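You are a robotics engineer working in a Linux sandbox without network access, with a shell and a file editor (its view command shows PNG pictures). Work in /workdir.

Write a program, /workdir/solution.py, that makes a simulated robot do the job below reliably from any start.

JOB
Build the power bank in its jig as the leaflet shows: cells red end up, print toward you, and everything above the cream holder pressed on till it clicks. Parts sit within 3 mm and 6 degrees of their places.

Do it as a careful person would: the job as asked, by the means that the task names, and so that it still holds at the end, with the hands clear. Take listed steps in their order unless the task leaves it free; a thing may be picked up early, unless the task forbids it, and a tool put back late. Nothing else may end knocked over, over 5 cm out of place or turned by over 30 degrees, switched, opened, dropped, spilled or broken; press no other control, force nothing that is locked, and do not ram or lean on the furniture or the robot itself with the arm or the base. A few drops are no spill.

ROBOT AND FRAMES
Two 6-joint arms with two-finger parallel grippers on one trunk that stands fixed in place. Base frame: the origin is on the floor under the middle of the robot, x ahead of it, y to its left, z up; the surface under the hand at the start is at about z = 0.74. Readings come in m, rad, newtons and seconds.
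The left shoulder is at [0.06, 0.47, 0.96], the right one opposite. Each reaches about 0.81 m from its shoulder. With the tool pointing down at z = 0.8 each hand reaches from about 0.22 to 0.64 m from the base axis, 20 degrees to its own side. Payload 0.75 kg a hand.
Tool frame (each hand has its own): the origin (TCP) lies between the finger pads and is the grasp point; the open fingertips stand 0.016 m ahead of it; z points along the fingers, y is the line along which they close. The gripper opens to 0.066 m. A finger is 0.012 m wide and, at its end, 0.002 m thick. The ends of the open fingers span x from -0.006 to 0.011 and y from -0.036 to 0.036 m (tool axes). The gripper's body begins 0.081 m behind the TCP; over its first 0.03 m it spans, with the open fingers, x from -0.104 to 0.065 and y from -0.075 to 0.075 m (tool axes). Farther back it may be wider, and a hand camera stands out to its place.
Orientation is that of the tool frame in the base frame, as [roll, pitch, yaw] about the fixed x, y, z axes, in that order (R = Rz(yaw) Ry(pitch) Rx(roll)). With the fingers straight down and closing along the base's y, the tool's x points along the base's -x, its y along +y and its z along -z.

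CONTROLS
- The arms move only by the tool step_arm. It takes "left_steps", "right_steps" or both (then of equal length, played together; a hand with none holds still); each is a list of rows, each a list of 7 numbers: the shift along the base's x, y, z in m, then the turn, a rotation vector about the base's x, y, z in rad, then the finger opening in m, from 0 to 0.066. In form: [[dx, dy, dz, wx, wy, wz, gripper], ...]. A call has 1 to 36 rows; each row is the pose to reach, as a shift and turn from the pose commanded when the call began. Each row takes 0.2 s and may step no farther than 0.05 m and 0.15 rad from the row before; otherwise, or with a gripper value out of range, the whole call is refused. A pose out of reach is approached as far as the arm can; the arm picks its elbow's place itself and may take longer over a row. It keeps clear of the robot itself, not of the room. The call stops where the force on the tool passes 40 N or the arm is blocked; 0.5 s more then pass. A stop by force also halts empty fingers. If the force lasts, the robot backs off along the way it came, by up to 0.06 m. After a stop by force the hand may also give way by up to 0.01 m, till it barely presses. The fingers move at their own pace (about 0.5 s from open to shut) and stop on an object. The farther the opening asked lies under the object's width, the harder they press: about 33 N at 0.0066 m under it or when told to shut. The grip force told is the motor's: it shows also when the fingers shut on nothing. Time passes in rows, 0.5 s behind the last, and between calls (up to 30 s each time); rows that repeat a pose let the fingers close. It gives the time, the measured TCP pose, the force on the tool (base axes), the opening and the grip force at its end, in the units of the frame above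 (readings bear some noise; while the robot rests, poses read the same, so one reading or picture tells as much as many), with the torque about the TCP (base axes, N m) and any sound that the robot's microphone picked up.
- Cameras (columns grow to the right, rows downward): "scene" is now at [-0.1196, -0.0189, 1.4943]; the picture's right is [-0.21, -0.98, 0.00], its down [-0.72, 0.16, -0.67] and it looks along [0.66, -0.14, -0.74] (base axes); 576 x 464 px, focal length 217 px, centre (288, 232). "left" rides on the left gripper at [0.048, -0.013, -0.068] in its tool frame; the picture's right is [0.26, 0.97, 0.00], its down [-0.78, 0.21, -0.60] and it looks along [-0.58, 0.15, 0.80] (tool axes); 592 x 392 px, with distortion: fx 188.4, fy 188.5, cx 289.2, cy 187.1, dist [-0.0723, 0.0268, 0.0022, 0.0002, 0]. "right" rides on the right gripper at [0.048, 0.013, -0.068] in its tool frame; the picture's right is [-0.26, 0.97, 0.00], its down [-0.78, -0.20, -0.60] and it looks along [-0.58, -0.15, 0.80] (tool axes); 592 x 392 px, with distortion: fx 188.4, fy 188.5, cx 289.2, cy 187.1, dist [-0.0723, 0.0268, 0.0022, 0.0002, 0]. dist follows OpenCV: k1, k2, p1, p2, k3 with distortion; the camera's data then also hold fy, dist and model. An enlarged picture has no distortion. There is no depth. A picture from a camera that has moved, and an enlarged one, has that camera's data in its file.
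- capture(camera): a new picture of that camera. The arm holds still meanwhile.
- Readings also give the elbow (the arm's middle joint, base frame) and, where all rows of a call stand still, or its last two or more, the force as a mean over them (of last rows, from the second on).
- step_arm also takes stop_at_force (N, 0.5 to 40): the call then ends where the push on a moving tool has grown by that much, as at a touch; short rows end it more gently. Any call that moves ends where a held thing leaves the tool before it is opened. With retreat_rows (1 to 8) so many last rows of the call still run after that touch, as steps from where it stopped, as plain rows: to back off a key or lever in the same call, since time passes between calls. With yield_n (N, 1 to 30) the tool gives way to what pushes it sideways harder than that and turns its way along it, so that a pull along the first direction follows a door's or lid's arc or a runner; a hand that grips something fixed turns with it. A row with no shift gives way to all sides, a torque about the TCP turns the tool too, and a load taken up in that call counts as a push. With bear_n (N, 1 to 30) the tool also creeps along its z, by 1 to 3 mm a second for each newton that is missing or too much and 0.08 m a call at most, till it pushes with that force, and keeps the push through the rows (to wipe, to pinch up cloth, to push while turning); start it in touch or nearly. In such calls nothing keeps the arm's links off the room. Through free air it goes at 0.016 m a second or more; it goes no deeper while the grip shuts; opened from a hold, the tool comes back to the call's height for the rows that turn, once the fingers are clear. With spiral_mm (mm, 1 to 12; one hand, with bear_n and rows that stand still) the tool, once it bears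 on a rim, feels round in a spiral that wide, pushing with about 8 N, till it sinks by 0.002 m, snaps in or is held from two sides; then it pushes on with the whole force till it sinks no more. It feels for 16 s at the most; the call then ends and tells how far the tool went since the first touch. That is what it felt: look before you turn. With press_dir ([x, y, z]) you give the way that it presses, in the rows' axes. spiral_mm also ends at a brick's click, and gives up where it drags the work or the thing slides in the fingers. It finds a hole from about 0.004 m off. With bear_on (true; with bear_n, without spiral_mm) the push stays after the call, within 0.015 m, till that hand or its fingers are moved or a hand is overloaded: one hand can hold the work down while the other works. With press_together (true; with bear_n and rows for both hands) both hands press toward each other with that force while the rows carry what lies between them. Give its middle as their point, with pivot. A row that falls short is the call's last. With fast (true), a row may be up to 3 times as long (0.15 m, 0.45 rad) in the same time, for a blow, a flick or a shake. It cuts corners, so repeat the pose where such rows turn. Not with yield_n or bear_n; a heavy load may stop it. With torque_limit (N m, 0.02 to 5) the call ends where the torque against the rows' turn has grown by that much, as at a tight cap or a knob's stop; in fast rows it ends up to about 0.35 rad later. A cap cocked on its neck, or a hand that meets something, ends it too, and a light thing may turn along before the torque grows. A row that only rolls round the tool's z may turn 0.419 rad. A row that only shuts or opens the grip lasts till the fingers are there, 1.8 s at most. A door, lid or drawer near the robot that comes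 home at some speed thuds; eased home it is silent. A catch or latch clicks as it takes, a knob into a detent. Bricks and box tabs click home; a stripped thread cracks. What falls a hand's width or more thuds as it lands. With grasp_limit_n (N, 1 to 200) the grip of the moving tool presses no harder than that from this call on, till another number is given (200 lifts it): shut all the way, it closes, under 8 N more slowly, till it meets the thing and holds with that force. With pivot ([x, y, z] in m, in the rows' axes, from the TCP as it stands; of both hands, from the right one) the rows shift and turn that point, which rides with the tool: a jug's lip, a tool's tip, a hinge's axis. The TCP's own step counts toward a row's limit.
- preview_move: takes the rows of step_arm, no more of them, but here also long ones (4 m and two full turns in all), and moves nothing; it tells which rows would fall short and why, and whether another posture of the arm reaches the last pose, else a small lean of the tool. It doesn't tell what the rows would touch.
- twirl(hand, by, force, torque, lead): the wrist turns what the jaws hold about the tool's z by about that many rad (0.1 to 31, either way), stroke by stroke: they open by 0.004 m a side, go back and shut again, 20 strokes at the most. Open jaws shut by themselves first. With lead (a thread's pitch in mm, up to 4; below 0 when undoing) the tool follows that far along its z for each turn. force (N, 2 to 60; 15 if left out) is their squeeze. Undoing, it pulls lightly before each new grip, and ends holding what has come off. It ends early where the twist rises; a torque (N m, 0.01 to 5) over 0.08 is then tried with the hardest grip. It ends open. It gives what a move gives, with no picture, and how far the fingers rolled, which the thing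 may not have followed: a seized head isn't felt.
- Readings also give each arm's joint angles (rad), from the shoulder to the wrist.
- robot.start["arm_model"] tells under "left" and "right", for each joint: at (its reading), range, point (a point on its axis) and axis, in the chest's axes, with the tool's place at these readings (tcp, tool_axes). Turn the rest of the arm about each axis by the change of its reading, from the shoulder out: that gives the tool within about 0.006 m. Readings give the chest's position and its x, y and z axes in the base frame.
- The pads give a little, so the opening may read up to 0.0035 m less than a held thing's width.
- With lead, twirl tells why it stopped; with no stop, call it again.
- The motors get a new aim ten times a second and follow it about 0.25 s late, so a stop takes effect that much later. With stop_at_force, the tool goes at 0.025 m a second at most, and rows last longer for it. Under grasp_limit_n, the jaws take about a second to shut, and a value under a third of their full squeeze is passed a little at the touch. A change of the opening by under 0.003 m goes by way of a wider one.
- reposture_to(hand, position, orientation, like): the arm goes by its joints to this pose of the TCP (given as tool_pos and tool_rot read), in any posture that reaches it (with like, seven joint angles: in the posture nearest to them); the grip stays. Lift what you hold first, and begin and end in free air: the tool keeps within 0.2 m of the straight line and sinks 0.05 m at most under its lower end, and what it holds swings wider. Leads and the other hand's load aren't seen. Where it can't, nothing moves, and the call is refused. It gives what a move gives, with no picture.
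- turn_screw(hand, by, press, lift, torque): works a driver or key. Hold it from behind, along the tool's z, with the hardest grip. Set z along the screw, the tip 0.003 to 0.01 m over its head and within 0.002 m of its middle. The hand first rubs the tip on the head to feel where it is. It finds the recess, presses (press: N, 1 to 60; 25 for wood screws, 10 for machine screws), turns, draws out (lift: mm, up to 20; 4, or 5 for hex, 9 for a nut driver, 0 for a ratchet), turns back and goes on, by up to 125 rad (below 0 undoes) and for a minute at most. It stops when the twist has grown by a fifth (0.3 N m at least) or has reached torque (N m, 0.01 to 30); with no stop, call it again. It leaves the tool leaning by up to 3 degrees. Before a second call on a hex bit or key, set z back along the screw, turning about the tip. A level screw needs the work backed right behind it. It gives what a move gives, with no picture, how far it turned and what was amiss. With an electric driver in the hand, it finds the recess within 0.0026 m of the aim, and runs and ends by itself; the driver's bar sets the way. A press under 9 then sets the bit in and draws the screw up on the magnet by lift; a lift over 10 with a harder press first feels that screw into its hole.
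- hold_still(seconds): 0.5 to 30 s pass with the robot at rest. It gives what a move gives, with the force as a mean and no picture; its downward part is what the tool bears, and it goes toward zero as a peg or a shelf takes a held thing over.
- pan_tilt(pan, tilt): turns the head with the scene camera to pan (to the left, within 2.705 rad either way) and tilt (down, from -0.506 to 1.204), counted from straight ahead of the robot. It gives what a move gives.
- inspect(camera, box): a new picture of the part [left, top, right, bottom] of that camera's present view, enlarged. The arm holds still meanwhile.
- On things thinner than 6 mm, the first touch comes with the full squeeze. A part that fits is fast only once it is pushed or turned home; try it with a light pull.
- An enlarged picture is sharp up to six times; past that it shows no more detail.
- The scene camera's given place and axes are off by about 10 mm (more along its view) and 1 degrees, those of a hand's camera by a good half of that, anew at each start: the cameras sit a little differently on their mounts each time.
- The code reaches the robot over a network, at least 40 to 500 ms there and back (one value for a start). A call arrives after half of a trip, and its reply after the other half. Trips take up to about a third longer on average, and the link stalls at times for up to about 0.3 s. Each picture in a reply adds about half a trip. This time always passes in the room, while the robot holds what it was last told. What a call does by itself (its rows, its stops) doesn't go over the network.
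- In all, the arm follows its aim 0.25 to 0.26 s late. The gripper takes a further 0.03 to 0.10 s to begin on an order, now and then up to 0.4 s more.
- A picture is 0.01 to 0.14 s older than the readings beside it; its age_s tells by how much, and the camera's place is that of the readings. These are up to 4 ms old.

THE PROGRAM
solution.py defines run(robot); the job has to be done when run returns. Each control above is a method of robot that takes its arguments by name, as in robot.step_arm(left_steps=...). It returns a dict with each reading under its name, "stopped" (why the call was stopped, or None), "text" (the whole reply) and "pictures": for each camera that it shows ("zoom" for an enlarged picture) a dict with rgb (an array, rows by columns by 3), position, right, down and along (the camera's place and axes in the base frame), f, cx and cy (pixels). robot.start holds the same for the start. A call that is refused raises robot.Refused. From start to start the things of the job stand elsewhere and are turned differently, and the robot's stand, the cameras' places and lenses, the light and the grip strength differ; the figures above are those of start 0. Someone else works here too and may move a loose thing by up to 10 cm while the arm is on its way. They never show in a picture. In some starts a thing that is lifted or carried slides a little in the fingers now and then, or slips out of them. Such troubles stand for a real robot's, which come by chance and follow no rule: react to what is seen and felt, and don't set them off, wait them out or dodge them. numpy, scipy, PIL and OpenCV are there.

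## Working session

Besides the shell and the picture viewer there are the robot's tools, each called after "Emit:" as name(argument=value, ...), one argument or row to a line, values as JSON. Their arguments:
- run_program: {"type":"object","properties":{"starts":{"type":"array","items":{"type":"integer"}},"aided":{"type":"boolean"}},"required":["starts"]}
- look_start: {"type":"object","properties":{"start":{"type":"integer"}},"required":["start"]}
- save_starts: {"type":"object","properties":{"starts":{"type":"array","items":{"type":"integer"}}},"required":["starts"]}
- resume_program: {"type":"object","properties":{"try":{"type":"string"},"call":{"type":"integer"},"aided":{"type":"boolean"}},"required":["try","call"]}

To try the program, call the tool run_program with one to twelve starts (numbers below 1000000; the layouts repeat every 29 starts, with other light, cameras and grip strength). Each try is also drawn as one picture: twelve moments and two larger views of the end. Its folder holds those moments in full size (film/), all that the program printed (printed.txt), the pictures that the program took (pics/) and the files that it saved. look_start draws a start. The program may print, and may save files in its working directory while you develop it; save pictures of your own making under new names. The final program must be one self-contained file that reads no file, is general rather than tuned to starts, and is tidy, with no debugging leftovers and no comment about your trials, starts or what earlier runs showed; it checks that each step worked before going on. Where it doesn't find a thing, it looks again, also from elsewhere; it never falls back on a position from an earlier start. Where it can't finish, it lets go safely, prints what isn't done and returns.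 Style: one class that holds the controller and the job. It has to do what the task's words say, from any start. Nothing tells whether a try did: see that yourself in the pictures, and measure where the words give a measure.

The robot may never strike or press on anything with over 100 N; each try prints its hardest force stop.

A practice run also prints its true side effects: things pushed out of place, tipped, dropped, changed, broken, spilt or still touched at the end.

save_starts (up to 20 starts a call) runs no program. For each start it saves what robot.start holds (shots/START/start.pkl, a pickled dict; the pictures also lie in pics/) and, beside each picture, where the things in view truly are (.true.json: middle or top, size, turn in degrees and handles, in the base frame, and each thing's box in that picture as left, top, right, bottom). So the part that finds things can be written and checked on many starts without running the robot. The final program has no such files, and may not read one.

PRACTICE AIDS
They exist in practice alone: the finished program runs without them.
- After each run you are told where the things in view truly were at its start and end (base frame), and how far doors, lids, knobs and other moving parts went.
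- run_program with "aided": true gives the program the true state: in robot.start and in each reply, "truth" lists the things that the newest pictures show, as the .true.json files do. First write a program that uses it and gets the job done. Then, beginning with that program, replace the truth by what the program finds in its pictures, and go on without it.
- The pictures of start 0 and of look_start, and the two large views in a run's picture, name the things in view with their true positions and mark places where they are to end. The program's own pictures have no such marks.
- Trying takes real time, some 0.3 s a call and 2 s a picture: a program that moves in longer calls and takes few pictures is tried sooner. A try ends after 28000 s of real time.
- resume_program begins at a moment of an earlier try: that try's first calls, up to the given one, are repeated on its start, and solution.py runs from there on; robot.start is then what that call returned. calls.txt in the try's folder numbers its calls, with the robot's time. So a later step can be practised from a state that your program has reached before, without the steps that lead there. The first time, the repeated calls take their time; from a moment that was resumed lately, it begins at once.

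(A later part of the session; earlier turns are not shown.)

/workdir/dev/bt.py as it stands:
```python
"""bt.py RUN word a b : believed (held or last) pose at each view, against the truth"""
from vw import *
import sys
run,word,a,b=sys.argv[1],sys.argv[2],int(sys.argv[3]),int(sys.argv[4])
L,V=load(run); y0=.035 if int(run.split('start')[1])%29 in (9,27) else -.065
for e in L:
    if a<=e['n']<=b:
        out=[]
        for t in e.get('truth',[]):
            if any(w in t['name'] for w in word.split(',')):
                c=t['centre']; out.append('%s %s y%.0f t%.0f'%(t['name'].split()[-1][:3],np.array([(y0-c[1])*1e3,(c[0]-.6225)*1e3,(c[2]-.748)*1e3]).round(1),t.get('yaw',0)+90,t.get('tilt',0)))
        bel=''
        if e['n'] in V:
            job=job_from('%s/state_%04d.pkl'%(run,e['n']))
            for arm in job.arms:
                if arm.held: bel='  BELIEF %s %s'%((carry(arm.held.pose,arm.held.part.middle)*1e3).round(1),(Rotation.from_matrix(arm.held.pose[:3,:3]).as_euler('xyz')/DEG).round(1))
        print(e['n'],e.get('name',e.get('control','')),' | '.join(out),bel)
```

```bash
cd /workdir; cat src/e_parts.py
```

```text
# ---------------------------------------------------------------- the station and the parts
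# The station's frame has its origin on the mat under the middle of the jig, x to the robot's right,
# y away from it and z up. A part's frame lies the same way when it is seated, with z = 0 at its foot.

TABLE = -8 * MM
AREA = np.array([(-0.6, -0.45), (0.6, 0.18)])
CELL_SPOTS = [(x, y) for y in (22, -22) for x in (-39, -13, 13, 39)]
PORTS = (-37, -17, 3)

BASE = shape(
    box(116, 68, (3.6, 22), "black", 0.1), *[bore(x, y, 22, 19.05) for x, y in CELL_SPOTS],
    *[rod(x, 0, (22, 56), 7.6, "black", 0, (1,)) + rod(x, 0, (56, 68), 4.5, "black", 0, ()) for x in (-52.5, 52.5)])
STATION = shape(
    box(800, (-215, 105), (-8, -0.1), "mat", 1),
    *[box(x, 84, (0, 3.3), "silver", 0.1) for x in both_sides(63.6, 72)],
    *[box(x, y, (0, 3.3), "silver", 0.1) for x in both_sides(30, 63.6) for y in both_sides(38.9, 46)],
    *[box(around(-282, 196), around(y, 32), (0, 16), "grey", 0.3) for y in (-110, -175)],
    *[box(around(-190, 84), around(y, 20), (0, 14), "grey", 0.3) + bore(-216, y, 14, 5.7) + bore(-164, y, 14, 5.7) for y in (20, -40)],
    box(around(-70, 80), around(-160, 26), (0, 10), "grey", 0.3), window(-70, -160, 10, 25.2, 5.7),
    box(around(45, 32), around(-160, 26), (0, 10), "grey", 0.3), window(45, -160, 10, 14, 5.2),
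    *[box(around(x, 26), around(-170, 20), (0, 12), "grey", 0.3) + window(x, -170, 12, 13.3, 5.6) for x in (115, 160, 205)],
    *[box(around(x, 7), around(-15, 70), (0, 7), "black", 0.3) for x in (-361, -309)],
    box(116, 68, (3.6, 22), "black", 0.1), *[bore(x, y, 22, 19.05) for x, y in CELL_SPOTS])
MAT, FIXTURES = shape(STATION.solids[:1]), shape(STATION.solids[1:])
# The table, the leaflet and the walls; in the robot's frame, the platform that bears the arms and the room that the robot keeps round it.
ROOM = shape(*[box(*spans, None)[-1:] for spans in ((1800, (-700, 400), (-200, -8)), ((-262, 245), (121, 220), (-8, 330)),
                                                    ((-900, -700), (-700, 400), (-8, 900)), (1800, (290, 400), (-8, 900)))])
WALLS = shape(ROOM.solids[1:])
HEADROOM = shape(box(1400, (-450, 180), (-200, 92), None)[-1:])
PLATFORM = shape(box((-300, 170), 1300, (775, 840), None)[-1:])
BODY = shape(box((-300, 188), 1300, (700, 850), None)[-1:], *[box((-30, 150), around(y, 180), (700, 1000), None)[-1:] for y in (-470, 470)])

SHAPES = dict(
    cell=shape(rod(0, 0, (0, 65), 18.5, "teal", 2.5), patch(20, 20, (55.5, 61.5), "red"), disc(65.15, 13.9, "red"), disc(65.15, 6.6, "silver"), patch(14, 14, 1, None, True)),
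    holder=shape(box(114, 66, (0, 7), "cream"), box(39.8, 13.9, (7, 16.8), "cream"), window(0, 0, 16.8, 25, 5.2),
                 *[bore(x, y, 7, 19.9) for x, y in CELL_SPOTS], *[bore(x, 0, 7, 5.7) for x in (-52.5, 52.5)],
                 *[bore(x, y, 7, 4.5) for x in (-26, 26) for y in (-22, 22)]),
    rail=shape(box(100, 12, (12.5, 21), "red", 0.8), *[rod(x, 0, (0.4, 12.5), 3.8, "silver", 1, (-1,)) for x in (-26, 26)],
               *[window(x, 0, 12.2, 9, 9, -1, "silver") + bore(x, 0, 21, 4) for x in (-39, -13, 13, 39)]),
    board=shape(box(96, 27, (7.1, 8.6), "green"), box(24, 4.5, (0, 7.1), "black"),
                *[box(around(x, 14.4), 7, (8.6, 23), "silver") + window(x, 0, 23, 12.7, 4.9) for x in PORTS],
                box(around(24, 18), 7.7, (8.6, 15.7), "black"), box(around(41.8, 6.5), 6.5, (8.6, 13.1), "silver"),
                rod(41.8, 0, (13.1, 24.7), 3.2, "black", 1, (1,))),
    display=shape(box(20, 18, (6.5, 15.5), "white", 0.7), box(12, 3.5, (0, 6.5), "gold", 0.4), window(0, 0, 15.5, 17.8, 15.85, 1, "black"),
                  window(0, -6.4, 15.5, 15.8, 1.4, 1, "azure")),
    shell=shape(*[box(124, y, (0, 88), "slate") for y in both_sides(35, 38)], *[box(x, 76, (0, 88), "slate") for x in both_sides(59, 62)]),
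    lid=shape(box(124, 76, (5, 8), "black", 0.2), box(117, 69, (0, 5), "black"), box(55, around(19.2, 11), (5, 21.5), "black", 3),
              *[window(x, 0, 8, 15.7, 8.5) for x in PORTS], window(23.9, 0, 8, 18.8, 16.5), bore(41.6, 0, 8, 11.8)),
    button=shape(rod(0, 0, (0, 14), 10, "orange", 0.9)),
    plug=shape(box(16, 9, (12, 20), "white", 0.8), box(12, 4.6, (0.5, 12), "white", 0.2)))


ROUND = pose(turn(np.outer(np.arange(0, 360, 15) * DEG, Z)))
HALF_TURN = ROUND[12]
# Points on a cell's red band and red top, and their normals.
RED_END = (np.vstack([carry(ROUND, np.array(point) * MM) for point in ((9.25, 0, 54), (9.25, 0, 58.5), (9.25, 0, 63), (5.1, 0, 65))]),
           np.vstack([carry(ROUND, normal) for normal in (X, X, X, Z)]))
STRIPE = np.array([(x, -6.4, 15.5) for x in np.linspace(-7, 7, 15)]) * MM
PRINT = np.array([(x, -38, z) for z in range(44, 62, 2) for x in np.linspace(-30, 30, 100)]) * MM
UPRIGHT, ON_FRONT, ON_BACK, ON_TOP = pose(turn(np.outer(np.array([0, 90, -90, 180]) * DEG, X)))
ON_LEFT, ON_RIGHT = pose(turn(np.outer(np.array([-90, 90]) * DEG, Y)))
# The ways in which a loose part may lie, as turns in degrees from upright.
TILTS = {name: [a * X for a in about_x] + [a * Y for a in about_y] for name, about_x, about_y in (
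    ("cell", (0, 90, 180), ()), ("holder", (0,), ()), ("rail", (0, 90, 180), ()), ("board", (0, 30, -30, 130, -130, 180), ()),
    ("display", (0, 50, -50, 90, -90, 180), (50, -50, 90, -90)), ("shell", (0,), ()), ("lid", (0,), ()), ("button", (0, 90), ()), ("plug", (0, 85, 180), (85,)))}
SPARES = np.array([2.2, 4, 7]) * MM
# How a part may lean toward the robot as it enters its seat.
LEANS = np.array([0, 4, 8, 12]) * DEG
# Where a grasp does not fit as it is, it may be taken higher, or turned about the vertical, or leaning: rise, twist, lean and cost.
EASINGS = [(rise * MM, twist * DEG, lean * DEG, 2 * rise + (abs(twist) + abs(lean)) / 6 + 6 * bool(twist or lean) + (twist / 15) ** 2)
           for twist, lean in [(0, 0)] + [(side * twist, side * lean) for twist, lean in ((0, 10), (15, 0), (0, 20), (30, 0), (0, 30), (45, 0)) for side in (1, -1)]
           for rise in (0, 1.5, 3)]
# The stroke that finds a way in: how far under the rim, how far short and how much of the slope.
STROKE = ((-2.5, 1, 1), (0, 1, 1), (2, 1, 1), (3.5, 0.8, 1), (5, 0.6, 1), (6, 0.3, 0.9), (7, 0, 0.6), (8, 0, 0.3))
# How far a thing may have slid, or have gone astray: shift and turn.
SLID, ASTRAY = (2.5 * MM, 0.07), (7 * MM, 0.25)
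AWKWARD = 24
TRIES, MOST_SNAGS = 10, 40
LEVERAGE, BOLDNESS = 0.25, (1, 1.15, 1.5)
RUN_IN, LIFT, HOVER, PROUD = 40 * MM, 40 * MM, 12 * MM, 2 * MM


def gap_cost(gaps):
    return np.where(gaps > -1.2 * MM, 10 * np.exp(-np.maximum(gaps / (1.2 * MM), -1)), np.inf)


def cheapest(costs, most=25):
    order = np.argsort(costs)[:most]
    return order[np.isfinite(costs[order])]


def pinch(at, axis, width, bite=2, cost=0.0, skews=(0,), angles=range(0, 360, 15), shallow=False):
    """Grasps, from all sides, that close along an axis on a point; the tips pass it by bite.

    In a shallow grasp it is the tips' lowest corner that comes to the point."""
    rows = []
    for angle in angles:
        z = turn(axis * angle * DEG) @ (X if axis is Z else -Z)
        for y in (axis, -axis):
            for skew in skews:
                rot = np.column_stack([np.cross(y, z), y, z]) @ turn(X * skew * DEG)
                tip = TIP_EDGES[int(rot[2, 0] < 0)] if shallow else PAD
                rows.append((pose(rot, np.array(at) * MM + rot @ (bite * MM * Z - tip)), width * MM, cost + 0.1 * abs(skew)))
    return rows


def unlike(turns, tilts, step):
    """The tilts, each turned about the vertical in steps of degrees, but for those that look like an earlier one."""
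    kept = []
    for m in (pose(turn(np.outer(np.arange(0, 360, step) * DEG, Z)))[:, None] @ tilts).reshape(-1, 4, 4):
        if not kept or apart(Record(turns=turns), m, np.array(kept)).min() > 4 * DEG:
            kept.append(m)
    return np.array(kept)


def part(name, seats, entries, release, turns, rests, presses, *pinches, slopes=(0, 0), short=1.8, clicks=True, force=12, firm=0.0, slant=0, twin=None):
    """What there is to know of a kind of part.

    It has to find its way in at the entries, in mm over the seat; it lands short of them by some mm, its foot sloping by
    so many degrees along x and y. It may be let go between the two heights of release, and is then pressed home at the
    presses, with the force at most and the share firm of it at least, by fingers that slant by so many degrees. It looks
    alike after its turns, has the outline of its twin and lies safely on its rests."""
    body = SHAPES[name]
    grasps, widths, costs = map(np.array, zip(*[row for rows in pinches for row in rows]))
    own = placed((body, EYE))
    free, dense = hand_gaps(grasps, widths, own) > -1.2 * MM, surface(body, 3000).points
    for width in set(widths):
        free[widths == width] &= distances(carry(inverse(grasps[widths == width]), dense), placed((fingers_shape(width), EYE)), MM).min(1) > -0.7 * MM
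    end_on = (np.linalg.norm(carry(grasps, MOUNT[:3, 3] * [1, 0, 1])[:, :2], axis=1) < 0.018) & (body.size[2] > 3 * body.size[0])
    grasps, widths, costs = grasps[free], widths[free], (costs + 2 * end_on)[free]
    room = [np.min([hand_gaps(grasps @ pose(at=-back * Z), np.minimum(widths + 2 * spare, WIDEST), own) for back in (0, 0.008, 0.02)], 0) for spare in SPARES]
    attitudes = unlike(turns, pose(turn(np.array(TILTS[name]) * DEG)), 7.5 if body.size.max() > 0.03 else 15)
    return Record(name=name, shape=body, colour=body.solids[0].colour, middle=body.middle, size=body.size, skin=surface(body, 500),
                  points=np.vstack([s.corners for s in body.solids] + [body.edges[::4, :3], surface(body, 150).points]),
                  turns=turns, twin=twin, attitudes=attitudes, rests=unlike(turns, np.array(rests), 15),
                  grasps=grasps, widths=widths, costs=costs, room=np.array(room), passes={},
                  seats=pose(at=np.array(seats) * MM), entries=np.array(entries) * MM, release=np.array(release) * MM,
                  slopes=np.array(slopes) * DEG, short=short * MM, presses=np.array(presses) * MM, clicks=clicks, force=force, firm=firm,
                  slant=slant * DEG, deepest=min(release[1] + 1.5, entries[-1] - 0.6) * MM)


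HALF, SLANTS = range(0, 181, 15), (-75, -60, -45, 45, 60, 75)
CELL = part("cell", [(x, y, 4) for x, y in CELL_SPOTS], [18], (0, 8), ROUND, [UPRIGHT], [(0, 0, 65)],
            *[pinch((0, 0, z), X, 18.5, bite, angles=HALF) for z, bite in ((57, 3), (36, 4), (14, 4))],
            slopes=(3, 4), clicks=False, firm=0.35, twin=shifted(ON_TOP, 65 * MM * Z))
HOLDER = part("holder", [(0, 0, 56)], [13], (9.5, 10), ROUND[::12], [UPRIGHT], [(16, 0, 16.8), (-16, 0, 16.8)],
              pinch((0, 0, 13.5), X, 39.8, 1), *[pinch((x, 0, 13.5), Y, 13.9, 1, cost=0.02 * x) for x in (0, 13)],
              short=0.4, clicks=False, firm=0.35)
RAIL = part("rail", [(0, y, 56.8) for y in (-22, 22)], [5.8], (0, 3), ROUND[::12], [ON_FRONT, ON_TOP], [(-26, 0, 21), (26, 0, 21)],
            pinch((44, 0, 18), Y, 12, cost=1, skews=(0, -5, 5)), *[pinch((x, 0, 17.5), Y, 12, cost=0.015 * x) for x in (0, 26)],
            *[pinch((x, 0, 16.7), Z, 8.8, cost=0.015 * x) for x in (0, 13, 41)], pinch((26, 0, 5), X, 3.8, 2, 7, angles=range(105, 256, 15)),
            short=1.2)
BOARD = part("board", [(0, 0, 65.7)], [7], (0, 3), ROUND[:1], [UPRIGHT], [(3, 0, 23)],
             pinch((-17, 0, 19), X, 54.4, 1), *[pinch((x, 0, 17.5), Y, 7, cost=0.015 * abs(x)) for x in PORTS],
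             *[pinch((x, 0, 7.85), Y, 27, 4, cost=1) for x in (-30, 30)], *[pinch((x, y, 7.85), Z, 1.5, 1, cost=1.5) for x in (-30, 30) for y in (-9, 9)],
             slopes=(1.5, 5), twin=HALF_TURN)
DISPLAY = part("display", [(24, 0, 75.4)], [6], (0, 3), ROUND[:1], [ON_FRONT, ON_BACK, ON_TOP, ON_LEFT, ON_RIGHT], [(0, 0, 15.5)],
               pinch((0, 0, 12), X, 20, 0), pinch((0, 0, 10.5), X, 20, 0, 0.5, angles=SLANTS, shallow=True), pinch((0, 0, 12), Y, 18, 0),
               pinch((0, 0, 2.5), Y, 3.5, cost=1), *[pinch((0, y, 10.7), Z, 9.5, 0, cost=1) for y in (-6, 6)],
               *[pinch((0, 0, 12), unit((10, y, 0)), 26.3, 3, 7, angles=SLANTS) for y in (-9, 9)],
               slopes=(3, 5), twin=HALF_TURN)
SHELL = part("shell", [(0, 0, 3.6)], [60, 18.4], (0, 8), ROUND[:1], [UPRIGHT], [(0, -36.5, 88), (0, 36.5, 88)],
             *[pinch((x, y, 79), X, 3, cost=0.03 * abs(y)) for x in (-60.5, 60.5) for y in (-18, 0, 18)],
             *[pinch((x, y, 79), Y, 3, cost=0.03 * abs(x)) for x in (-30, 0, 30) for y in (-36.5, 36.5)],
             twin=HALF_TURN)
LID = part("lid", [(0, 0, 86.6)], [5], (0, 3), ROUND[:1], [UPRIGHT], [(-4, -9, 8), (0, 19.2, 21.5)],
           pinch((0, 19.2, 16), X, 55, 1), *[pinch((x, 19.2, 16), Y, 11, cost=0.02 * abs(x)) for x in (-18, 0, 18)],
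           *[pinch((x, -15, 4), Z, 8, 1, cost=2) for x in (-52, 52)], slopes=(1.5, 2), force=18, firm=1)
BUTTON = part("button", [(41.8, 0, 85.3)], [9.2], (0, 5), ROUND, [UPRIGHT, ON_TOP, ON_FRONT], [(0, 0, 14)],
              pinch((0, 0, 10), X, 10, angles=HALF), pinch((0, 0, 5), X, 10, angles=HALF), pinch((0, 0, 7), Z, 14, 1, cost=1, angles=(0,)),
              slopes=(3, 4), slant=55, twin=shifted(ON_TOP, 14 * MM * Z))
PLUG = part("plug", [(PORTS[i], 0, 83.6) for i in (2, 0, 1)], [5], (0, 2), ROUND[::12], [ON_FRONT, ON_TOP], [(0, 0, 20)],
            pinch((0, 0, 16.5), X, 16, 1), pinch((0, 0, 16.5), X, 16, 0.5, 2, angles=SLANTS, shallow=True), pinch((0, 0, 16), Y, 9, 1, 4),
            pinch((0, 0, 4), Y, 4.7, 1, cost=1), pinch((0, 0, 10), Z, 19.7, 1, cost=1))
PARTS = (CELL, HOLDER, RAIL, BOARD, DISPLAY, SHELL, LID, BUTTON, PLUG)


def bearable(part, point):
    """How hard a seated part may be pressed at a point; what rides on the board must not lever it off its header."""
    return min(part.force, LEVERAGE / max(abs(point[0]), MM)) if part in (DISPLAY, BUTTON, PLUG) else part.force
```

```bash
cd /workdir; awk '/^== plug \[-17/,0' runs/041_start86/log.txt | head -34 | cut -c1-170; grep -n "^139[0-6]\|^113[0-1]\|^1129\|^129[5-9]" runs/041_start86/calls.txt | cut -c1-330; cd dev; ./py bt.py 041_start86 display,board,plug,button,lid 1380 1400 2>&1 | cut -c1-220 | tail -30
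```

```text
== plug [-17.   0.  84.] call 1351 real 2635 owed 0 try 0
   examined plug 1.45 [-0.2 -0.5  0.6  6.1  8.6  6.4] tilt 2
  chart [21.5 26. ]
  start 22.1 right [ 0.     3.889 19.682] 0.016
   1362 far 0.93/58 [ 0.1 -0.3 -0.7] [-25.  44. -10.] sd [0.4 0.2 1. ] [8. 6. 9.]
   1364 near 0.88/57 [ 0.2 -0.3  0.5] [ 1. -0.  0.] sd [0.3 0.1 0.7] [7. 5. 7.]
   1365 at  [ 0.2 -0.4  0. ] [-4.  3.  2.] 
   opening 15.1 for 16.0
   1368 in hand 0.80/48 [0.6 0.1 0.3] [-15. -16.  11.] sd [0.3 0.4 0.8] [25. 12. 11.]
  move right seat 18.3
   lowest 0.002 [-1.6 -1.6 -1.6 -1.6 -1.4 -1.2 -1.  -0.7 -0.5]
REFUSED reposture_to it found no way there; nothing moved
REFUSED reposture_to it found no way there; nothing moved
   1377 stack right 0.67/77 [ 1.4 -1.6 -0.3] [-2. -2. 12.] sd [0.4 0.4 0.4] [4. 4. 2.]
   1377   thing 0.79/45 [-0.3  0.2  0.1] [ 4. -1. 11.] sd [0.2 0.2 0.6] [ 7. 10.  9.]
   1378 stack left 0.72/251 [ 1.7 -2.2  0. ] [-2. -0.  4.] sd [0.5 0.2 0.2] [2. 3. 2.]
   1378   thing 0.66/43 [-0.   0.1 -0.3] [-1. -3. -1.] sd [0.2 0.1 0.3] [ 6. 10.  7.]
   alight 1390 [-0.1  1.2  3.9] [0.7 1.3 0.8]
    F 2.0 [-0.  -0.1 -0.9] [-2.0, -4.4, 4.9]
  SOUND 1392 heard snap
    F 4.0 [-0.2 -1.4 -5.2] [1.1, -1.4, 5.7]
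   jab 1393 [-0.8 -0.1  0.6] [-28.   1. -10.]
  SOUND 1394 heard pop, pop
   1396 stack right 0.44/148 [0.3 0.1 0.4] [-0. -0. -3.] sd [0.4 0.5 0.4] [4. 4. 3.]
   1396   thing 0.97/38 [ 0.3 -0.3  1.5] [ 3. 10. -2.] sd [0.4 0.4 0.9] [13. 21. 11.]
   seated 0.97 [ 0.3 -0.3  1.8  2.6 10.3 -1.9]
   1401 stack right 0.45/201 [ 0.9 -0.5  0.8] [-0.  0.  3.] sd [0.3 0.5 0.2] [5. 3. 3.]
   press plug [-17.   0. 104.] tilt 41 roll 0
  SOUND 1406 heard snap
   alight 1406 [-0.6  0.9  5.9] [-0.9 -0.2  1. ]
    F 2.0 [ 0.2 -0.4 -0. ] [-4.5, -3.2, 4.8]
    F 4.0 [ 0.3 -0.4 -0.1] [-1.0, -2.5, 5.8]
    F 6.0 [ 0.4 -0.7 -0.1] [-2.1, -1.7, 7.8]
    F 8.0 [ 0.6 -0.9 -0.2] [4.1, 2.9, 11.4]
1129:1129 1653.5 s step_arm
1130:1130 1654.7 s step_arm
1131:1131 1655.5 s step_arm
1295:1295 1854.6 s step_arm
1296:1296 1855.9 s step_arm
1297:1297 1857.3 s step_arm
1298:1298 1858.5 s step_arm
1299:1299 1859.6 s step_arm
1390:1390 1979.8 s step_arm
1391:1391 1980.8 s step_arm
1392:1392 1981.9 s step_arm
1393:1393 1982.9 s step_arm
1394:1394 1984.2 s step_arm
1395:1395 1985.8 s step_arm
1396:1396 1985.8 s inspect
1380  boa [ 1.  -0.5 79. ] y0 t0 | dis [25.  -0.5 84. ] y1 t0 | lid [ 1.  -0.5 97. ] y0 t0 | cap [42.  -0.5 93. ] y-36 t0 
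1381  boa [ 1.  -0.5 79. ] y0 t0 | dis [25.  -0.5 84. ] y1 t0 | lid [ 1.  -0.5 97. ] y0 t0 | cap [42.  -0.5 93. ] y-35 t0 
1382  boa [ 1.  -0.5 79. ] y0 t0 | dis [25.  -0.5 84. ] y1 t0 | lid [ 1.  -0.5 97. ] y0 t0 | cap [43.  -0.5 93. ] y-35 t0 
1383  boa [ 1.  -0.5 79. ] y0 t0 | dis [25.  -0.5 84. ] y1 t0 | lid [ 1.  -0.5 97. ] y0 t0 | cap [42.  -0.5 93. ] y-36 t0 
1384  boa [ 1.  -0.5 79. ] y0 t0 | dis [25.  -0.5 84. ] y1 t0 | lid [ 1.  -0.5 97. ] y0 t0 | cap [42.  -0.5 93. ] y-35 t0 
1385  boa [ 1.  -0.5 79. ] y0 t0 | dis [25.  -0.5 84. ] y1 t0 | lid [ 1.  -0.5 97. ] y0 t0 | cap [42.  -0.5 93. ] y-35 t0 
1386  boa [ 1.  -0.5 79. ] y0 t0 | dis [25.  -0.5 84. ] y1 t0 | lid [ 1.  -0.5 97. ] y0 t0 | cap [42.  -0.5 93. ] y-35 t0 
1387  boa [ 1.  -0.5 79. ] y0 t0 | dis [25.  -0.5 84. ] y1 t0 | lid [ 1.  -0.5 97. ] y0 t0 | cap [42.  -0.5 93. ] y-35 t0 
1388  boa [ 1.  -0.5 79. ] y0 t0 | dis [25.  -0.5 84. ] y1 t0 | lid [ 1.  -0.5 97. ] y0 t0 | cap [42.  -0.5 93. ] y-35 t0 
1389  boa [ 1.  -0.5 79. ] y0 t0 | dis [25.  -0.5 84. ] y1 t0 | lid [ 1.  -0.5 97. ] y0 t0 | cap [42.  -0.5 93. ] y-35 t0 
1390  boa [ 1.  -0.5 79. ] y0 t0 | dis [25.  -0.5 84. ] y1 t0 | lid [ 1.  -0.5 97. ] y0 t0 | cap [42.  -0.5 93. ] y-35 t0 
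1391  boa [ 1.  -0.5 79. ] y0 t0 | dis [25.  -0.5 84. ] y1 t0 | lid [ 1.  -0.5 97. ] y0 t0 | cap [42.  -0.5 93. ] y-35 t0 
1392  boa [ 1.  -0.5 79. ] y0 t0 | dis [25.  -0.5 84. ] y1 t0 | lid [ 1.  -0.5 97. ] y0 t0 | cap [42.  -0.5 93. ] y-35 t0 
1393  boa [ 1.  -0.5 79. ] y0 t0 | dis [25.  -0.5 84. ] y1 t0 | lid [ 1.  -0.5 97. ] y0 t0 | cap [43.  -0.5 93. ] y-35 t0 
1394  boa [ 1.  -0.5 80. ] y0 t0 | dis [25.  -0.5 85. ] y1 t0 | lid [ 1.  -0.5 97. ] y0 t0 | cap [43.  -0.5 94. ] y-35 t0 
1395  boa [ 1.  -0.5 80. ] y0 t0 | dis [25.  -0.5 85. ] y1 t0 | lid [ 1.  -0.5 97. ] y0 t0 | cap [43.  -0.5 94. ] y-35 t0 
1396  boa [ 1.  -0.5 80. ] y0 t0 | dis [25.  -0.5 85. ] y1 t0 | lid [ 1.  -0.5 97. ] y0 t0 | cap [43.  -0.5 94. ] y-35 t0 
1397  boa [ 1.  -0.5 80. ] y0 t0 | dis [25.  -0.5 85. ] y1 t0 | lid [ 1.  -0.5 97. ] y0 t0 | cap [43.  -0.5 94. ] y-35 t0 
1398  boa [ 1.  -0.5 80. ] y0 t0 | dis [25.  -0.5 85. ] y1 t0 | lid [ 1.  -0.5 97. ] y0 t0 | cap [43.  -0.5 94. ] y-35 t0 
1399  boa [ 1.  -0.5 80. ] y0 t0 | dis [25.  -0.5 85. ] y1 t0 | lid [ 1.  -0.5 97. ] y0 t0 | cap [43.  -0.5 94. ] y-35 t0 
1400  boa [ 1.  -0.5 80. ] y0 t0 | dis [25.  -0.5 85. ] y1 t0 | lid [ 1.  -0.5 97. ] y0 t0 | cap [43.  -0.5 94. ] y-35 t0 
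```

```bash
cd /workdir; sed -n 195,346p src/h_handle.py
```

```text
    # ------------------------------------------------------------ seating parts

    def stack(self, but=None):
        return joined((BASE, EYE), *[(thing.part.shape, thing.pose) for thing in self.things if thing.seated and thing is not but])

    def on_stack(self, thing):
        """Whether a thing lies on what is in the jig."""
        return all(thing is not arm.held for arm in self.arms) and over_jig(thing.part, thing.pose)

    def watch(self, arm, target):
        """Sets a free hand's camera to look at a place on the jig from the side."""
        solids = self.obstacles(arm=arm)
        joints = np.vstack([self.vantages(arm, target, distance, (55 * DEG, 75 * DEG)) for distance in (0.17, 0.21, 0.26)])
        eyes = (self.tool(arm, joints) @ arm.eye)[:, :3, 3]
        upright = (self.tool(arm, joints) @ arm.eye)[:, 2, 1]
        costs = 20 * np.linalg.norm(eyes - target, axis=1) + 0.15 * np.abs(joints - arm.joints).sum(1) + upright + 2 * unit(eyes - target)[:, 0] * -arm.signs[0]
        joints = joints[np.argsort(costs)[:80]]
        free = self.arm_gaps(arm, joints, solids) > 0.014
        if free.any():
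            self.travel(arm, joints[free.argmax()])
            self.relax(arm)

    def register(self, arm, thing, seat):
        """A picture of a thing at its seat, by which the arm's frame is also set right against the stack."""
        frame = np.vstack([carry(seat, thing.part.points), seat[:3, 3] + 0.035 * np.array([X, -X, Y, -Y])])
        pic = self.look_at(arm, thing, frame)
        hiders, pic.blockers = pic.blockers, placed(*pic.hands, (thing.part.shape, thing.pose)).planes
        cover = about(spread(1.2 * MM, 0.005), EYE, seat[:3, 3])
        found = track(self.stack(thing), EYE, pic, cover, (2 * MM, 0.04))
        self.trace("stack " + arm.name, found, EYE, None, seat[:3, 3])  #D
        if found.match > 0.4 and found.seen > (25 if found.match > 0.6 else 40):
            arm.base, pic.pose, cover = inverse(found.pose) @ arm.base, inverse(found.pose) @ pic.pose, found.cover
            if arm.held:
                thing.pose = inverse(found.pose) @ thing.pose
        pic.blockers, pic.cover = hiders, cover + about(spread(0.1 * MM, 0.001), EYE, seat[:3, 3])
        return pic

    def measure(self, arms, thing, seat, cover, *doubts):
        """Measures a thing against the stack with the hands' cameras; tells how well the best picture matches."""
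        best = 0
        for arm in arms:
            pic = self.register(arm, thing, seat)
            found = track(thing.part.shape, thing.pose, pic, cover, *doubts)
            self.trace("  thing", found, thing.pose)  #D
            best = max(best, found.match)
            if found.match > 0.45:
                self.put(thing, found.pose)
                self.face(thing, pic)
                cover = found.cover
        return best

    @staticmethod
    def bearings(arm):
        """The level directions outward from an arm to the jig, and across."""
        outward = unit(-arm.base[:3, 3] * [1, 1, 0])
        return np.array([outward, np.cross(Z, outward)])

    def tool_over(self, arm, goal, height, aside=(0, 0), sloping=1.0):
        """The tool's pose that has the held thing so high over its goal, and aside along the arm's bearings."""
        return nudged(goal, np.r_[aside @ self.bearings(arm) + height * Z, sloping * self.slope(arm, arm.held.part)]) @ arm.grasp

    def foot(self, arm, goal):
        """How far aside of its goal and how high over it the held thing is."""
        step = arm.held.pose[:3, 3] - goal[:3, 3]
        return self.bearings(arm) @ step, step[2]

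    def clicked(self, thing):
        return thing.part.clicks and not self.owed

    def slide(self, arm, goal, entry, floor, aside, depth):
        """Lands the held thing short of an opening, far corner first, and slides it outward till it drops in by some depth.

        Tells whether it went in, and the places that it swept."""
        thing, part = arm.held, arm.held.part
        ready = self.tool_over(arm, goal, entry + 5 * MM, aside - [part.short, 0])
        self.glide(arm, ready, 4 * MM)
        for _ in range(3):
            miss = self.settle(arm, ready, [0.8 * MM, 0.8 * MM, 3 * MM], inverse(arm.grasp)[:3, 3], 3, part.size.max())
            if miss < 2.5:
                break
        before = self.foot(arm, goal)
        tools = [self.tool_over(arm, goal, entry - down * MM, [aside[0] - short * part.short, before[0][1]], sloping) for down, short, sloping in STROKE]
        self.follow(arm, self.posture_near(arm, np.array(tools), arm.joints), learn=False)
        at, height = self.foot(arm, goal)
        print("   peck", self.robot.n, (aside * 1e3).round(1), round(miss, 1), (np.r_[before] * 1e3).round(1), (np.r_[at, height] * 1e3).round(1), (offset(goal, thing.pose)[3:] * 1e3).round(), self.robot.last[arm.name + "_force"])  #D
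        if floor < height < entry - np.clip(0.3 * (entry - floor), depth, 5 * MM) and not self.clicked(thing):
            self.glide(arm, self.tool_over(arm, goal, floor or -1.5 * MM, at / 2, 0), 2.5 * MM, learn=False)
            height = self.foot(arm, goal)[1]
            print("   sunk", (np.r_[self.foot(arm, goal)] * 1e3).round(1), (offset(goal, arm.held.pose)[3:] * 1e3).round(), self.robot.last[arm.name + "_force"])  #D
        if self.clicked(thing) or height < min(max(floor + 4 * MM, entry - 7 * MM), max(entry - depth, floor)):
            return True, None
        self.withdraw(arm, self.tool_over(arm, goal, entry + 9 * MM, at), 5 * MM, learn=False)
        return False, np.linspace(before[0], at, 7)

    def jab(self, arm, goal, entry, floor, aside):
        """Lands the held thing right on a tight opening and bears down on it; tells the same as slide."""
        thing, foot = arm.held, inverse(arm.grasp)[:3, 3]
        self.alight(arm, self.tool_over(arm, goal, entry, aside), foot, 3.7 * MM, 0.45 * MM, thing.part.size.max())
        if self.foot(arm, goal)[1] < entry + 4.5 * MM:
            self.bear_down(arm, foot, thing.part.force, lambda _: self.clicked(thing) or self.foot(arm, goal)[1] < floor)
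        print("   jab", self.robot.n, (np.r_[self.foot(arm, goal)] * 1e3).round(1), (offset(goal, thing.pose)[3:] * 1e3).round())  #D
        if not self.clicked(thing):
            self.measure((arm, self.other(arm)), thing, goal, spread([0.5 * MM, 0.5 * MM, 2 * MM], 0.05), SLID)
        at, height = self.foot(arm, goal)
        if self.clicked(thing) or height < 3.3 * MM and np.linalg.norm(at) < 3 * MM:
            return True, None
        self.withdraw(arm, self.tool_over(arm, goal, max(entry + 9 * MM, height + 5 * MM), at), 3 * MM, learn=False)
        return False, at[None]

    def enter(self, arm, goal, entry, floor):
        """Leads the held thing past a rim and down to a height, trying the likeliest places first."""
        thing, part, popped = arm.held, arm.held.part, self.popped
        spots = np.mgrid[-4:4.1:0.25, -3:3.1:0.25].reshape(2, -1).T * MM
        chances = 1 / (1 + np.square(spots / MM).sum(1)) ** 2
        viewers = [arm]
        for attempt in range(6 if part in (PLUG, BUTTON) else 12):
            if attempt == (0 if part in (PLUG, LID) else 3):
                self.watch(self.other(arm), goal[:3, 3] + (entry + 0.01) * Z)
                viewers.append(self.other(arm))
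            if part is PLUG or attempt in (0, 1, 3, 6, 9):
                self.measure(viewers, thing, goal, about(spread(0.8 * MM, 0.015), thing.pose, carry(self.tool(arm), PAD)), SLID)
            if apart(part, thing.pose, goal) > np.pi / 2:
                raise Snag("the %s is held the wrong way round" % part.name)
            aim = arm, goal, entry, floor, spots[chances.argmax()]
            entered, tried = self.jab(*aim) if part is PLUG else self.slide(*aim, max(2.5 - 0.25 * attempt, 1.5) * MM)
            if entered:
                return
            if self.popped > popped:
                raise Snag("something came loose under the %s" % part.name)
            chances *= 1 - 0.7 * np.exp(-np.square((spots - tried[:, None]) / (0.8 * MM)).sum(2).min(0))
        if part is BUTTON:
            self.put(thing, thing.pose @ part.twin)
        raise Snag("the %s does not enter its seat" % part.name)

    def insert(self, arm, goal):
        """Leads the held thing into its seat as far as there is room for the fingers, and lets it go."""
        thing, part, opening = arm.held, arm.held.part, arm.grip_width + 2 * SPARES[0]
        heights = np.linspace(*part.release, 9)
        gaps = hand_gaps(np.array([self.tool_over(arm, goal, height, sloping=0) for height in heights]), opening, self.obstacles())
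        lowest = heights[np.argmax(gaps > min(0.5 * MM, gaps.max() - 0.1 * MM))]
        print("   lowest", lowest, (gaps * 1e3).round(1))  #D
        self.come_over(arm, self.tool_over(arm, goal, part.entries[0] + HOVER), self.tool_over(arm, goal, part.release.mean(), sloping=0))
        try:
            for entry, floor in zip(part.entries, [*part.entries[1:] + HOVER, lowest]):
                self.enter(arm, goal, entry, floor)
        except Snag:
            if not self.clicked(thing):
                raise
        self.let_go(arm, arm.opening + 3.3 * MM if gaps.max() < MM else opening, 0.03)

    def press(self, arm, thing, point, boldness):
```

```bash
cd /workdir; sed -n 40,105p src/h_handle.py; ls runs/041_start86 | grep -v "^state\|^view" | head; cat dev/bt.py
```

```text
            self.face(thing, pic)

    def grasp(self, arm, thing, pick, doubt):
        """Comes up to a thing, takes aim by the hand's camera and closes the fingers on it."""
        body, back = thing.part.shape, pose(at=-RUN_IN * Z)
        grasp, width, opening = pick.aim, pick.width, pick.opening
        self.grip(arm, opening)
        self.come_to(arm, thing.pose @ grasp @ back, thing.pose @ grasp, shifted(thing.pose @ grasp, LIFT * Z))
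        anchor, cover = thing.pose, about(doubt, thing.pose, carry(thing.pose, thing.part.middle))
        pic = self.look_at(arm, thing)
        found = track(body, anchor, pic, cover, SLID)
        self.trace("far", found, anchor)  #D
        if found.match < 0.5 or sunk(thing.part, found.pose) > 6 * MM:
            self.face(thing, pic)
            raise Snag("the %s is not where it was" % thing.part.name)
        self.put(thing, found.pose)
        near = pose(at=-0.016 * Z)
        self.glide(arm, thing.pose @ grasp @ near)
        found = locate(body, thing.pose, self.look_at(arm, thing), found.cover + spread(0.3 * MM, 0.005))
        self.trace("near", found, thing.pose)  #D
        self.put(thing, found.pose)
        self.settle(arm, thing.pose @ grasp @ near, 1.8 * MM, tries=2)
        self.glide(arm, thing.pose @ grasp, 4 * MM)
        self.settle(arm, thing.pose @ grasp, 1.4 * MM)
        self.trace("at", None, thing.pose @ grasp, self.tool(arm))  #D
        if not np.allclose(pick.aim, pick.grasp):
            for step in np.arange(opening, width + 3 * MM, -3.2 * MM)[1:]:
                self.grip(arm, step)
        self.grip(arm, 0)
        print("   opening %.1f for %.1f" % (arm.opening / MM, width / MM))  #D
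        if not width - max(4.5 * MM, 0.1 * width) < arm.opening < max(width + 2.5 * MM, opening - 2 * SPARES[2]):
            self.relax(arm)
            self.let_go(arm, opening)
            raise Snag("the fingers missed the %s" % thing.part.name)
        tool, aimed = self.tool(arm), thing.pose @ grasp
        centred = shifted(aimed @ inverse(pick.grasp), tool[:3, 1] * (tool[:3, 1] @ (tool[:3, 3] - aimed[:3, 3])))
        arm.held, arm.grasp, arm.grip_width = thing, inverse(centred) @ tool, width

    def let_go(self, arm, opening, away=RUN_IN):
        """Opens the fingers and draws them back."""
        tool, arm.held = self.tool(arm), None
        self.grip(arm, opening)
        self.glide(arm, tool @ pose(at=-away * Z))

    def pick_up(self, thing, pick):
        arm = pick.arm
        self.park(self.other(arm))
        self.fumbles.append(thing.pose @ pick.aim)
        self.grasp(arm, thing, pick, spread(2.5 * MM, 0.04))
        if self.overhang(thing.part, thing.pose) > 0:
            self.glide(arm, shifted(self.tool(arm), self.overhang(thing.part, thing.pose) * Y + 3 * MM * Z), 4 * MM)
        self.rise(arm, LIFT)
        self.fumbles.clear()
        self.find_in_hand(arm, thing.pose[:3, :3] @ offset(pick.aim, pick.grasp)[3:])

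    def set_down(self, arm, goal):
        thing, tool = arm.held, goal @ arm.grasp
        self.come_to(arm, shifted(tool, 0.025 * Z), tool)
        self.glide(arm, shifted(tool, 5 * MM * Z))
        self.settle(arm, shifted(tool, 5 * MM * Z), 2.5 * MM, tries=2)
        self.glide(arm, shifted(tool, -3 * MM * Z), 2 * MM, learn=False)
        self.trace("down", None, goal, thing.pose)  #D
        at = shifted(goal, (thing.pose[:3, 3] - goal[:3, 3]) * [1, 1, 0])
        self.let_go(arm, arm.grip_width + 2 * SPARES[2])
        thing.pose = at

calls.txt
film
film.png
log.pkl
log.txt
pics
printed.txt
solution.py
v0003.png
v0004.png
"""bt.py RUN word a b : believed (held or last) pose at each view, against the truth"""
from vw import *
import sys
run,word,a,b=sys.argv[1],sys.argv[2],int(sys.argv[3]),int(sys.argv[4])
L,V=load(run); y0=.035 if int(run.split('start')[1])%29 in (9,27) else -.065
for e in L:
    if a<=e['n']<=b:
        out=[]
        for t in e.get('truth',[]):
            if any(w in t['name'] for w in word.split(',')):
                c=t['centre']; out.append('%s %s y%.0f t%.0f'%(t['name'].split()[-1][:3],np.array([(y0-c[1])*1e3,(c[0]-.6225)*1e3,(c[2]-.748)*1e3]).round(1),t.get('yaw',0)+90,t.get('tilt',0)))
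        bel=''
        if e['n'] in V:
            job=job_from('%s/state_%04d.pkl'%(run,e['n']))
            for arm in job.arms:
                if arm.held: bel='  BELIEF %s %s'%((carry(arm.held.pose,arm.held.part.middle)*1e3).round(1),(Rotation.from_matrix(arm.held.pose[:3,:3]).as_euler('xyz')/DEG).round(1))
        print(e['n'],e.get('name',e.get('control','')),' | '.join(out),bel)
```

```bash
cd /workdir; awk '/def play/,/def obstacles/' src/f_job.py
```

```text
    def play(self, arm, aims, width=None):
        """Plays joint aims as rows of step_arm; the fingers take up a new opening in the last row."""
        stops = np.vstack([arm.aim, aims])
        tools = chain(stops)[0]
        strides = np.linalg.norm(offset(tools[:-1], tools[1:]).reshape(-1, 2, 3), axis=2) / [0.04, 0.12]
        aims = np.vstack([np.linspace(a, b, int(stride.max()) + 2)[1:] for a, b, stride in zip(stops, stops[1:], strides)])
        while len(aims) > 36:
            self.play(arm, aims[:30])
            aims = aims[30:]
        rows = np.c_[offset(chain(arm.aim)[0], chain(aims)[0]), np.full(len(aims), arm.width)]
        arm.width = rows[-1, 6] = arm.width if width is None else float(np.clip(width, 0, WIDEST))
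        self.call("step_arm", arm, aims[-1], **{arm.name + "_steps": rows.tolist()})

    def grip(self, arm, width):
        self.play(arm, [arm.aim], width)

    def relax(self, arm):
        """Takes the strain off the joints, so that the arm neither creeps nor bears on anything."""
        arm.ways = np.zeros(6)
        self.play(arm, [arm.joints + self.lead(arm, arm.joints, arm.ways)])

    def swing(self, arm, joints, splits=2):
        """Goes to a posture through free air, in shorter swings if the robot refuses a long one."""
        ways = np.sign(joints - arm.joints)
        aim = np.clip(joints + self.lead(arm, joints, 0.7 * ways), LOWEST + 0.005, HIGHEST - 0.005)
        tool = chain(aim)[0]
        try:
            self.call("reposture_to", arm, aim, hand=arm.name, position=(tool[:3, 3] + arm.shoulder).tolist(),
                      orientation=Rotation.from_matrix(tool[:3, :3]).as_euler("xyz").tolist(), like=np.insert(aim * arm.signs, 2, 0).tolist())
            arm.ways = ways
            arm.trim *= 0.5
        except self.robot.Refused:
            if splits:
                for stop in ((arm.joints + joints) / 2, joints):
                    self.swing(arm, stop, splits - 1)
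            else:
                rows = int(np.abs(joints - arm.joints).sum() / 0.06) + 2
                self.follow(arm, np.linspace(arm.joints, joints, min(rows, 35))[1:], learn=False)

    def follow(self, arm, path, learn=True):
        """Leads the joints along a path, taking up each joint's slack where it turns back."""
        start = last = arm.joints
        lag, aims, driven = arm.aim - arm.joints, [], np.zeros(6, bool)
        for joints in path:
            moving = np.abs(joints - last) > 0.0005
            arm.ways = np.where(moving, np.sign(joints - last), arm.ways)
            driven |= moving
            lag = np.where(driven, self.lead(arm, joints, arm.ways), lag)
            if not aims:
                aims.append(start + lag)
            aims.append(joints + lag)
            last = np.where(moving, joints, last)
        self.play(arm, aims)
        if learn:
            missing = LEARNING * np.clip(arm.aim - arm.joints - self.lead(arm, arm.joints, arm.ways), -0.008, 0.008)
            telling = np.maximum(np.abs(arm.joints - start), np.abs(last - start)) > 0.003
            arm.trim[(arm.ways > 0).astype(int), np.arange(6)] += np.where(driven & telling, missing, 0)

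    def straight(self, arm, start, goal, pace):
        """The joint path from a posture straight to a tool pose, in steps of pace metres at most."""
        begin = self.tool(arm, start)
        step = offset(begin, goal)
        rows = int(np.clip(np.ceil(max(np.linalg.norm(step[:3]), 0.2 * np.linalg.norm(step[3:])) / pace), 1, 34))
        return self.posture_near(arm, nudged(begin, np.outer(np.arange(1, rows + 1) / rows, step)), start)

    def glide(self, arm, goal, pace=8 * MM, learn=True):
        path = self.straight(arm, arm.joints, goal, pace)
        if leeway(path).min() < 0:
            raise Snag("the way leads out of reach")
        self.follow(arm, path, learn)

    def dip(self, arm, depth):
        """Lowers or raises the tool by the shoulder alone, so that it does not stray."""
        turns = np.linspace(0, -depth / jacobian(arm.joints)[2, 1], count(abs(depth), 2.5 * MM) + 1)[1:]
        self.follow(arm, arm.joints + np.outer(turns, np.eye(6)[1]), learn=False)

    def withdraw(self, arm, goal, pace=8 * MM, learn=True):
        """Glides up to a pose; where that would stretch the arm too far, the shoulder alone lifts the tool as high."""
        if leeway(self.straight(arm, arm.joints, goal, pace)).min() > 0.05:
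            self.glide(arm, goal, pace, learn=learn)
        else:
            self.dip(arm, min(self.tool(arm)[2, 3] - goal[2, 3], -5 * MM))

    def alight(self, arm, tool, point, hover, tolerance, lever=0.0):
        """Lands a point of the tool where a pose has it; from the height of hover on it sinks by the shoulder alone."""
        way_down = arm.base[:3, :3] @ jacobian(arm.joints, point)[:3, 1]
        ready = shifted(tool, way_down / way_down[2] * hover)
        self.glide(arm, ready, 4 * MM)
        self.settle(arm, ready, [tolerance, tolerance, 2.5 * MM], point, 8, lever)
        before = carry(self.tool(arm), point) - carry(tool, point)  #D
        for _ in range(3):
            height = (carry(self.tool(arm), point) - carry(tool, point))[2]
            if height > 1.2 * MM:
                self.dip(arm, height + 1.5 * MM)
        print("   alight", self.robot.n, (before * 1e3).round(1), ((carry(self.tool(arm), point) - carry(tool, point)) * 1e3).round(1))  #D

    def bear_down(self, arm, point, most, enough, stages=6):
        """Bears down with a point of the tool, in stages up to a force, till that is enough or something comes loose."""
        touching, give, popped = arm.aim, -jacobian(arm.joints, point)[2] / STIFFNESS, self.popped
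        start = carry(self.tool(arm), point)  #D
        for shares in np.linspace(0, 1, 2 * stages + 1)[1:].reshape(stages, 2):
            if self.popped <= popped and not enough(shares[-1]):
                self.play(arm, touching + np.outer(most * shares, give))
                print("    F %.1f" % (most * shares[-1]), ((carry(self.tool(arm), point) - start) * 1e3).round(1), self.robot.last[arm.name + "_force"])  #D
        self.relax(arm)

    def settle(self, arm, goal, tolerance, point=PAD, tries=4, lever=0.0):
        """Corrects the arm until a point of the tool is where the goal has it, within a tolerance along x, y and z.

        With a lever, all that lies so far from the point has to be about as near."""
        scale = np.r_[np.broadcast_to(tolerance, 3), [1.2 * MM / max(lever, 0.048)] * 3]
        for attempt in range(tries + 1):
            tool = self.tool(arm)
            miss = np.r_[carry(goal, point) - carry(tool, point), offset(tool, goal)[3:]] / scale
            if np.linalg.norm(miss) < 1 or attempt == tries:
                return np.linalg.norm(miss)
            rows = np.kron(np.eye(2), arm.base[:3, :3]) @ jacobian(arm.joints + arm.bias, point) / scale[:, None]
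            self.follow(arm, [arm.joints + np.linalg.solve(rows.T @ rows + np.eye(6) / 0.025 ** 2, rows.T @ miss)])

    def arm_solids(self, arm):
        """The hand, the forearm and what the hand holds, as (shape, pose) pairs."""
        _, axes, points = chain(arm.joints + arm.bias)
        forearm = arm.base @ pose(np.column_stack([np.cross(axes[2], axes[3]), axes[2], axes[3]]), points[2])
        return self.hand_solids(arm) + [(FOREARM_SHAPE, forearm)] + ([(arm.held.part.shape, arm.held.pose)] if arm.held else [])

    def put(self, thing, m):
        """Takes a thing to be at this pose, also within the hand that holds it."""
        thing.pose = m
        for arm in self.arms:
            if arm.held is thing:
                arm.grasp = inverse(m) @ self.tool(arm)

    def lying(self, but=None):
        """The things that no hand holds, as (shape, pose) pairs."""
        return [(thing.part.shape, thing.pose) for thing in self.things if thing is not but and all(thing is not arm.held for arm in self.arms)]

    def obstacles(self, but=None, arm=None, wary=False):
```

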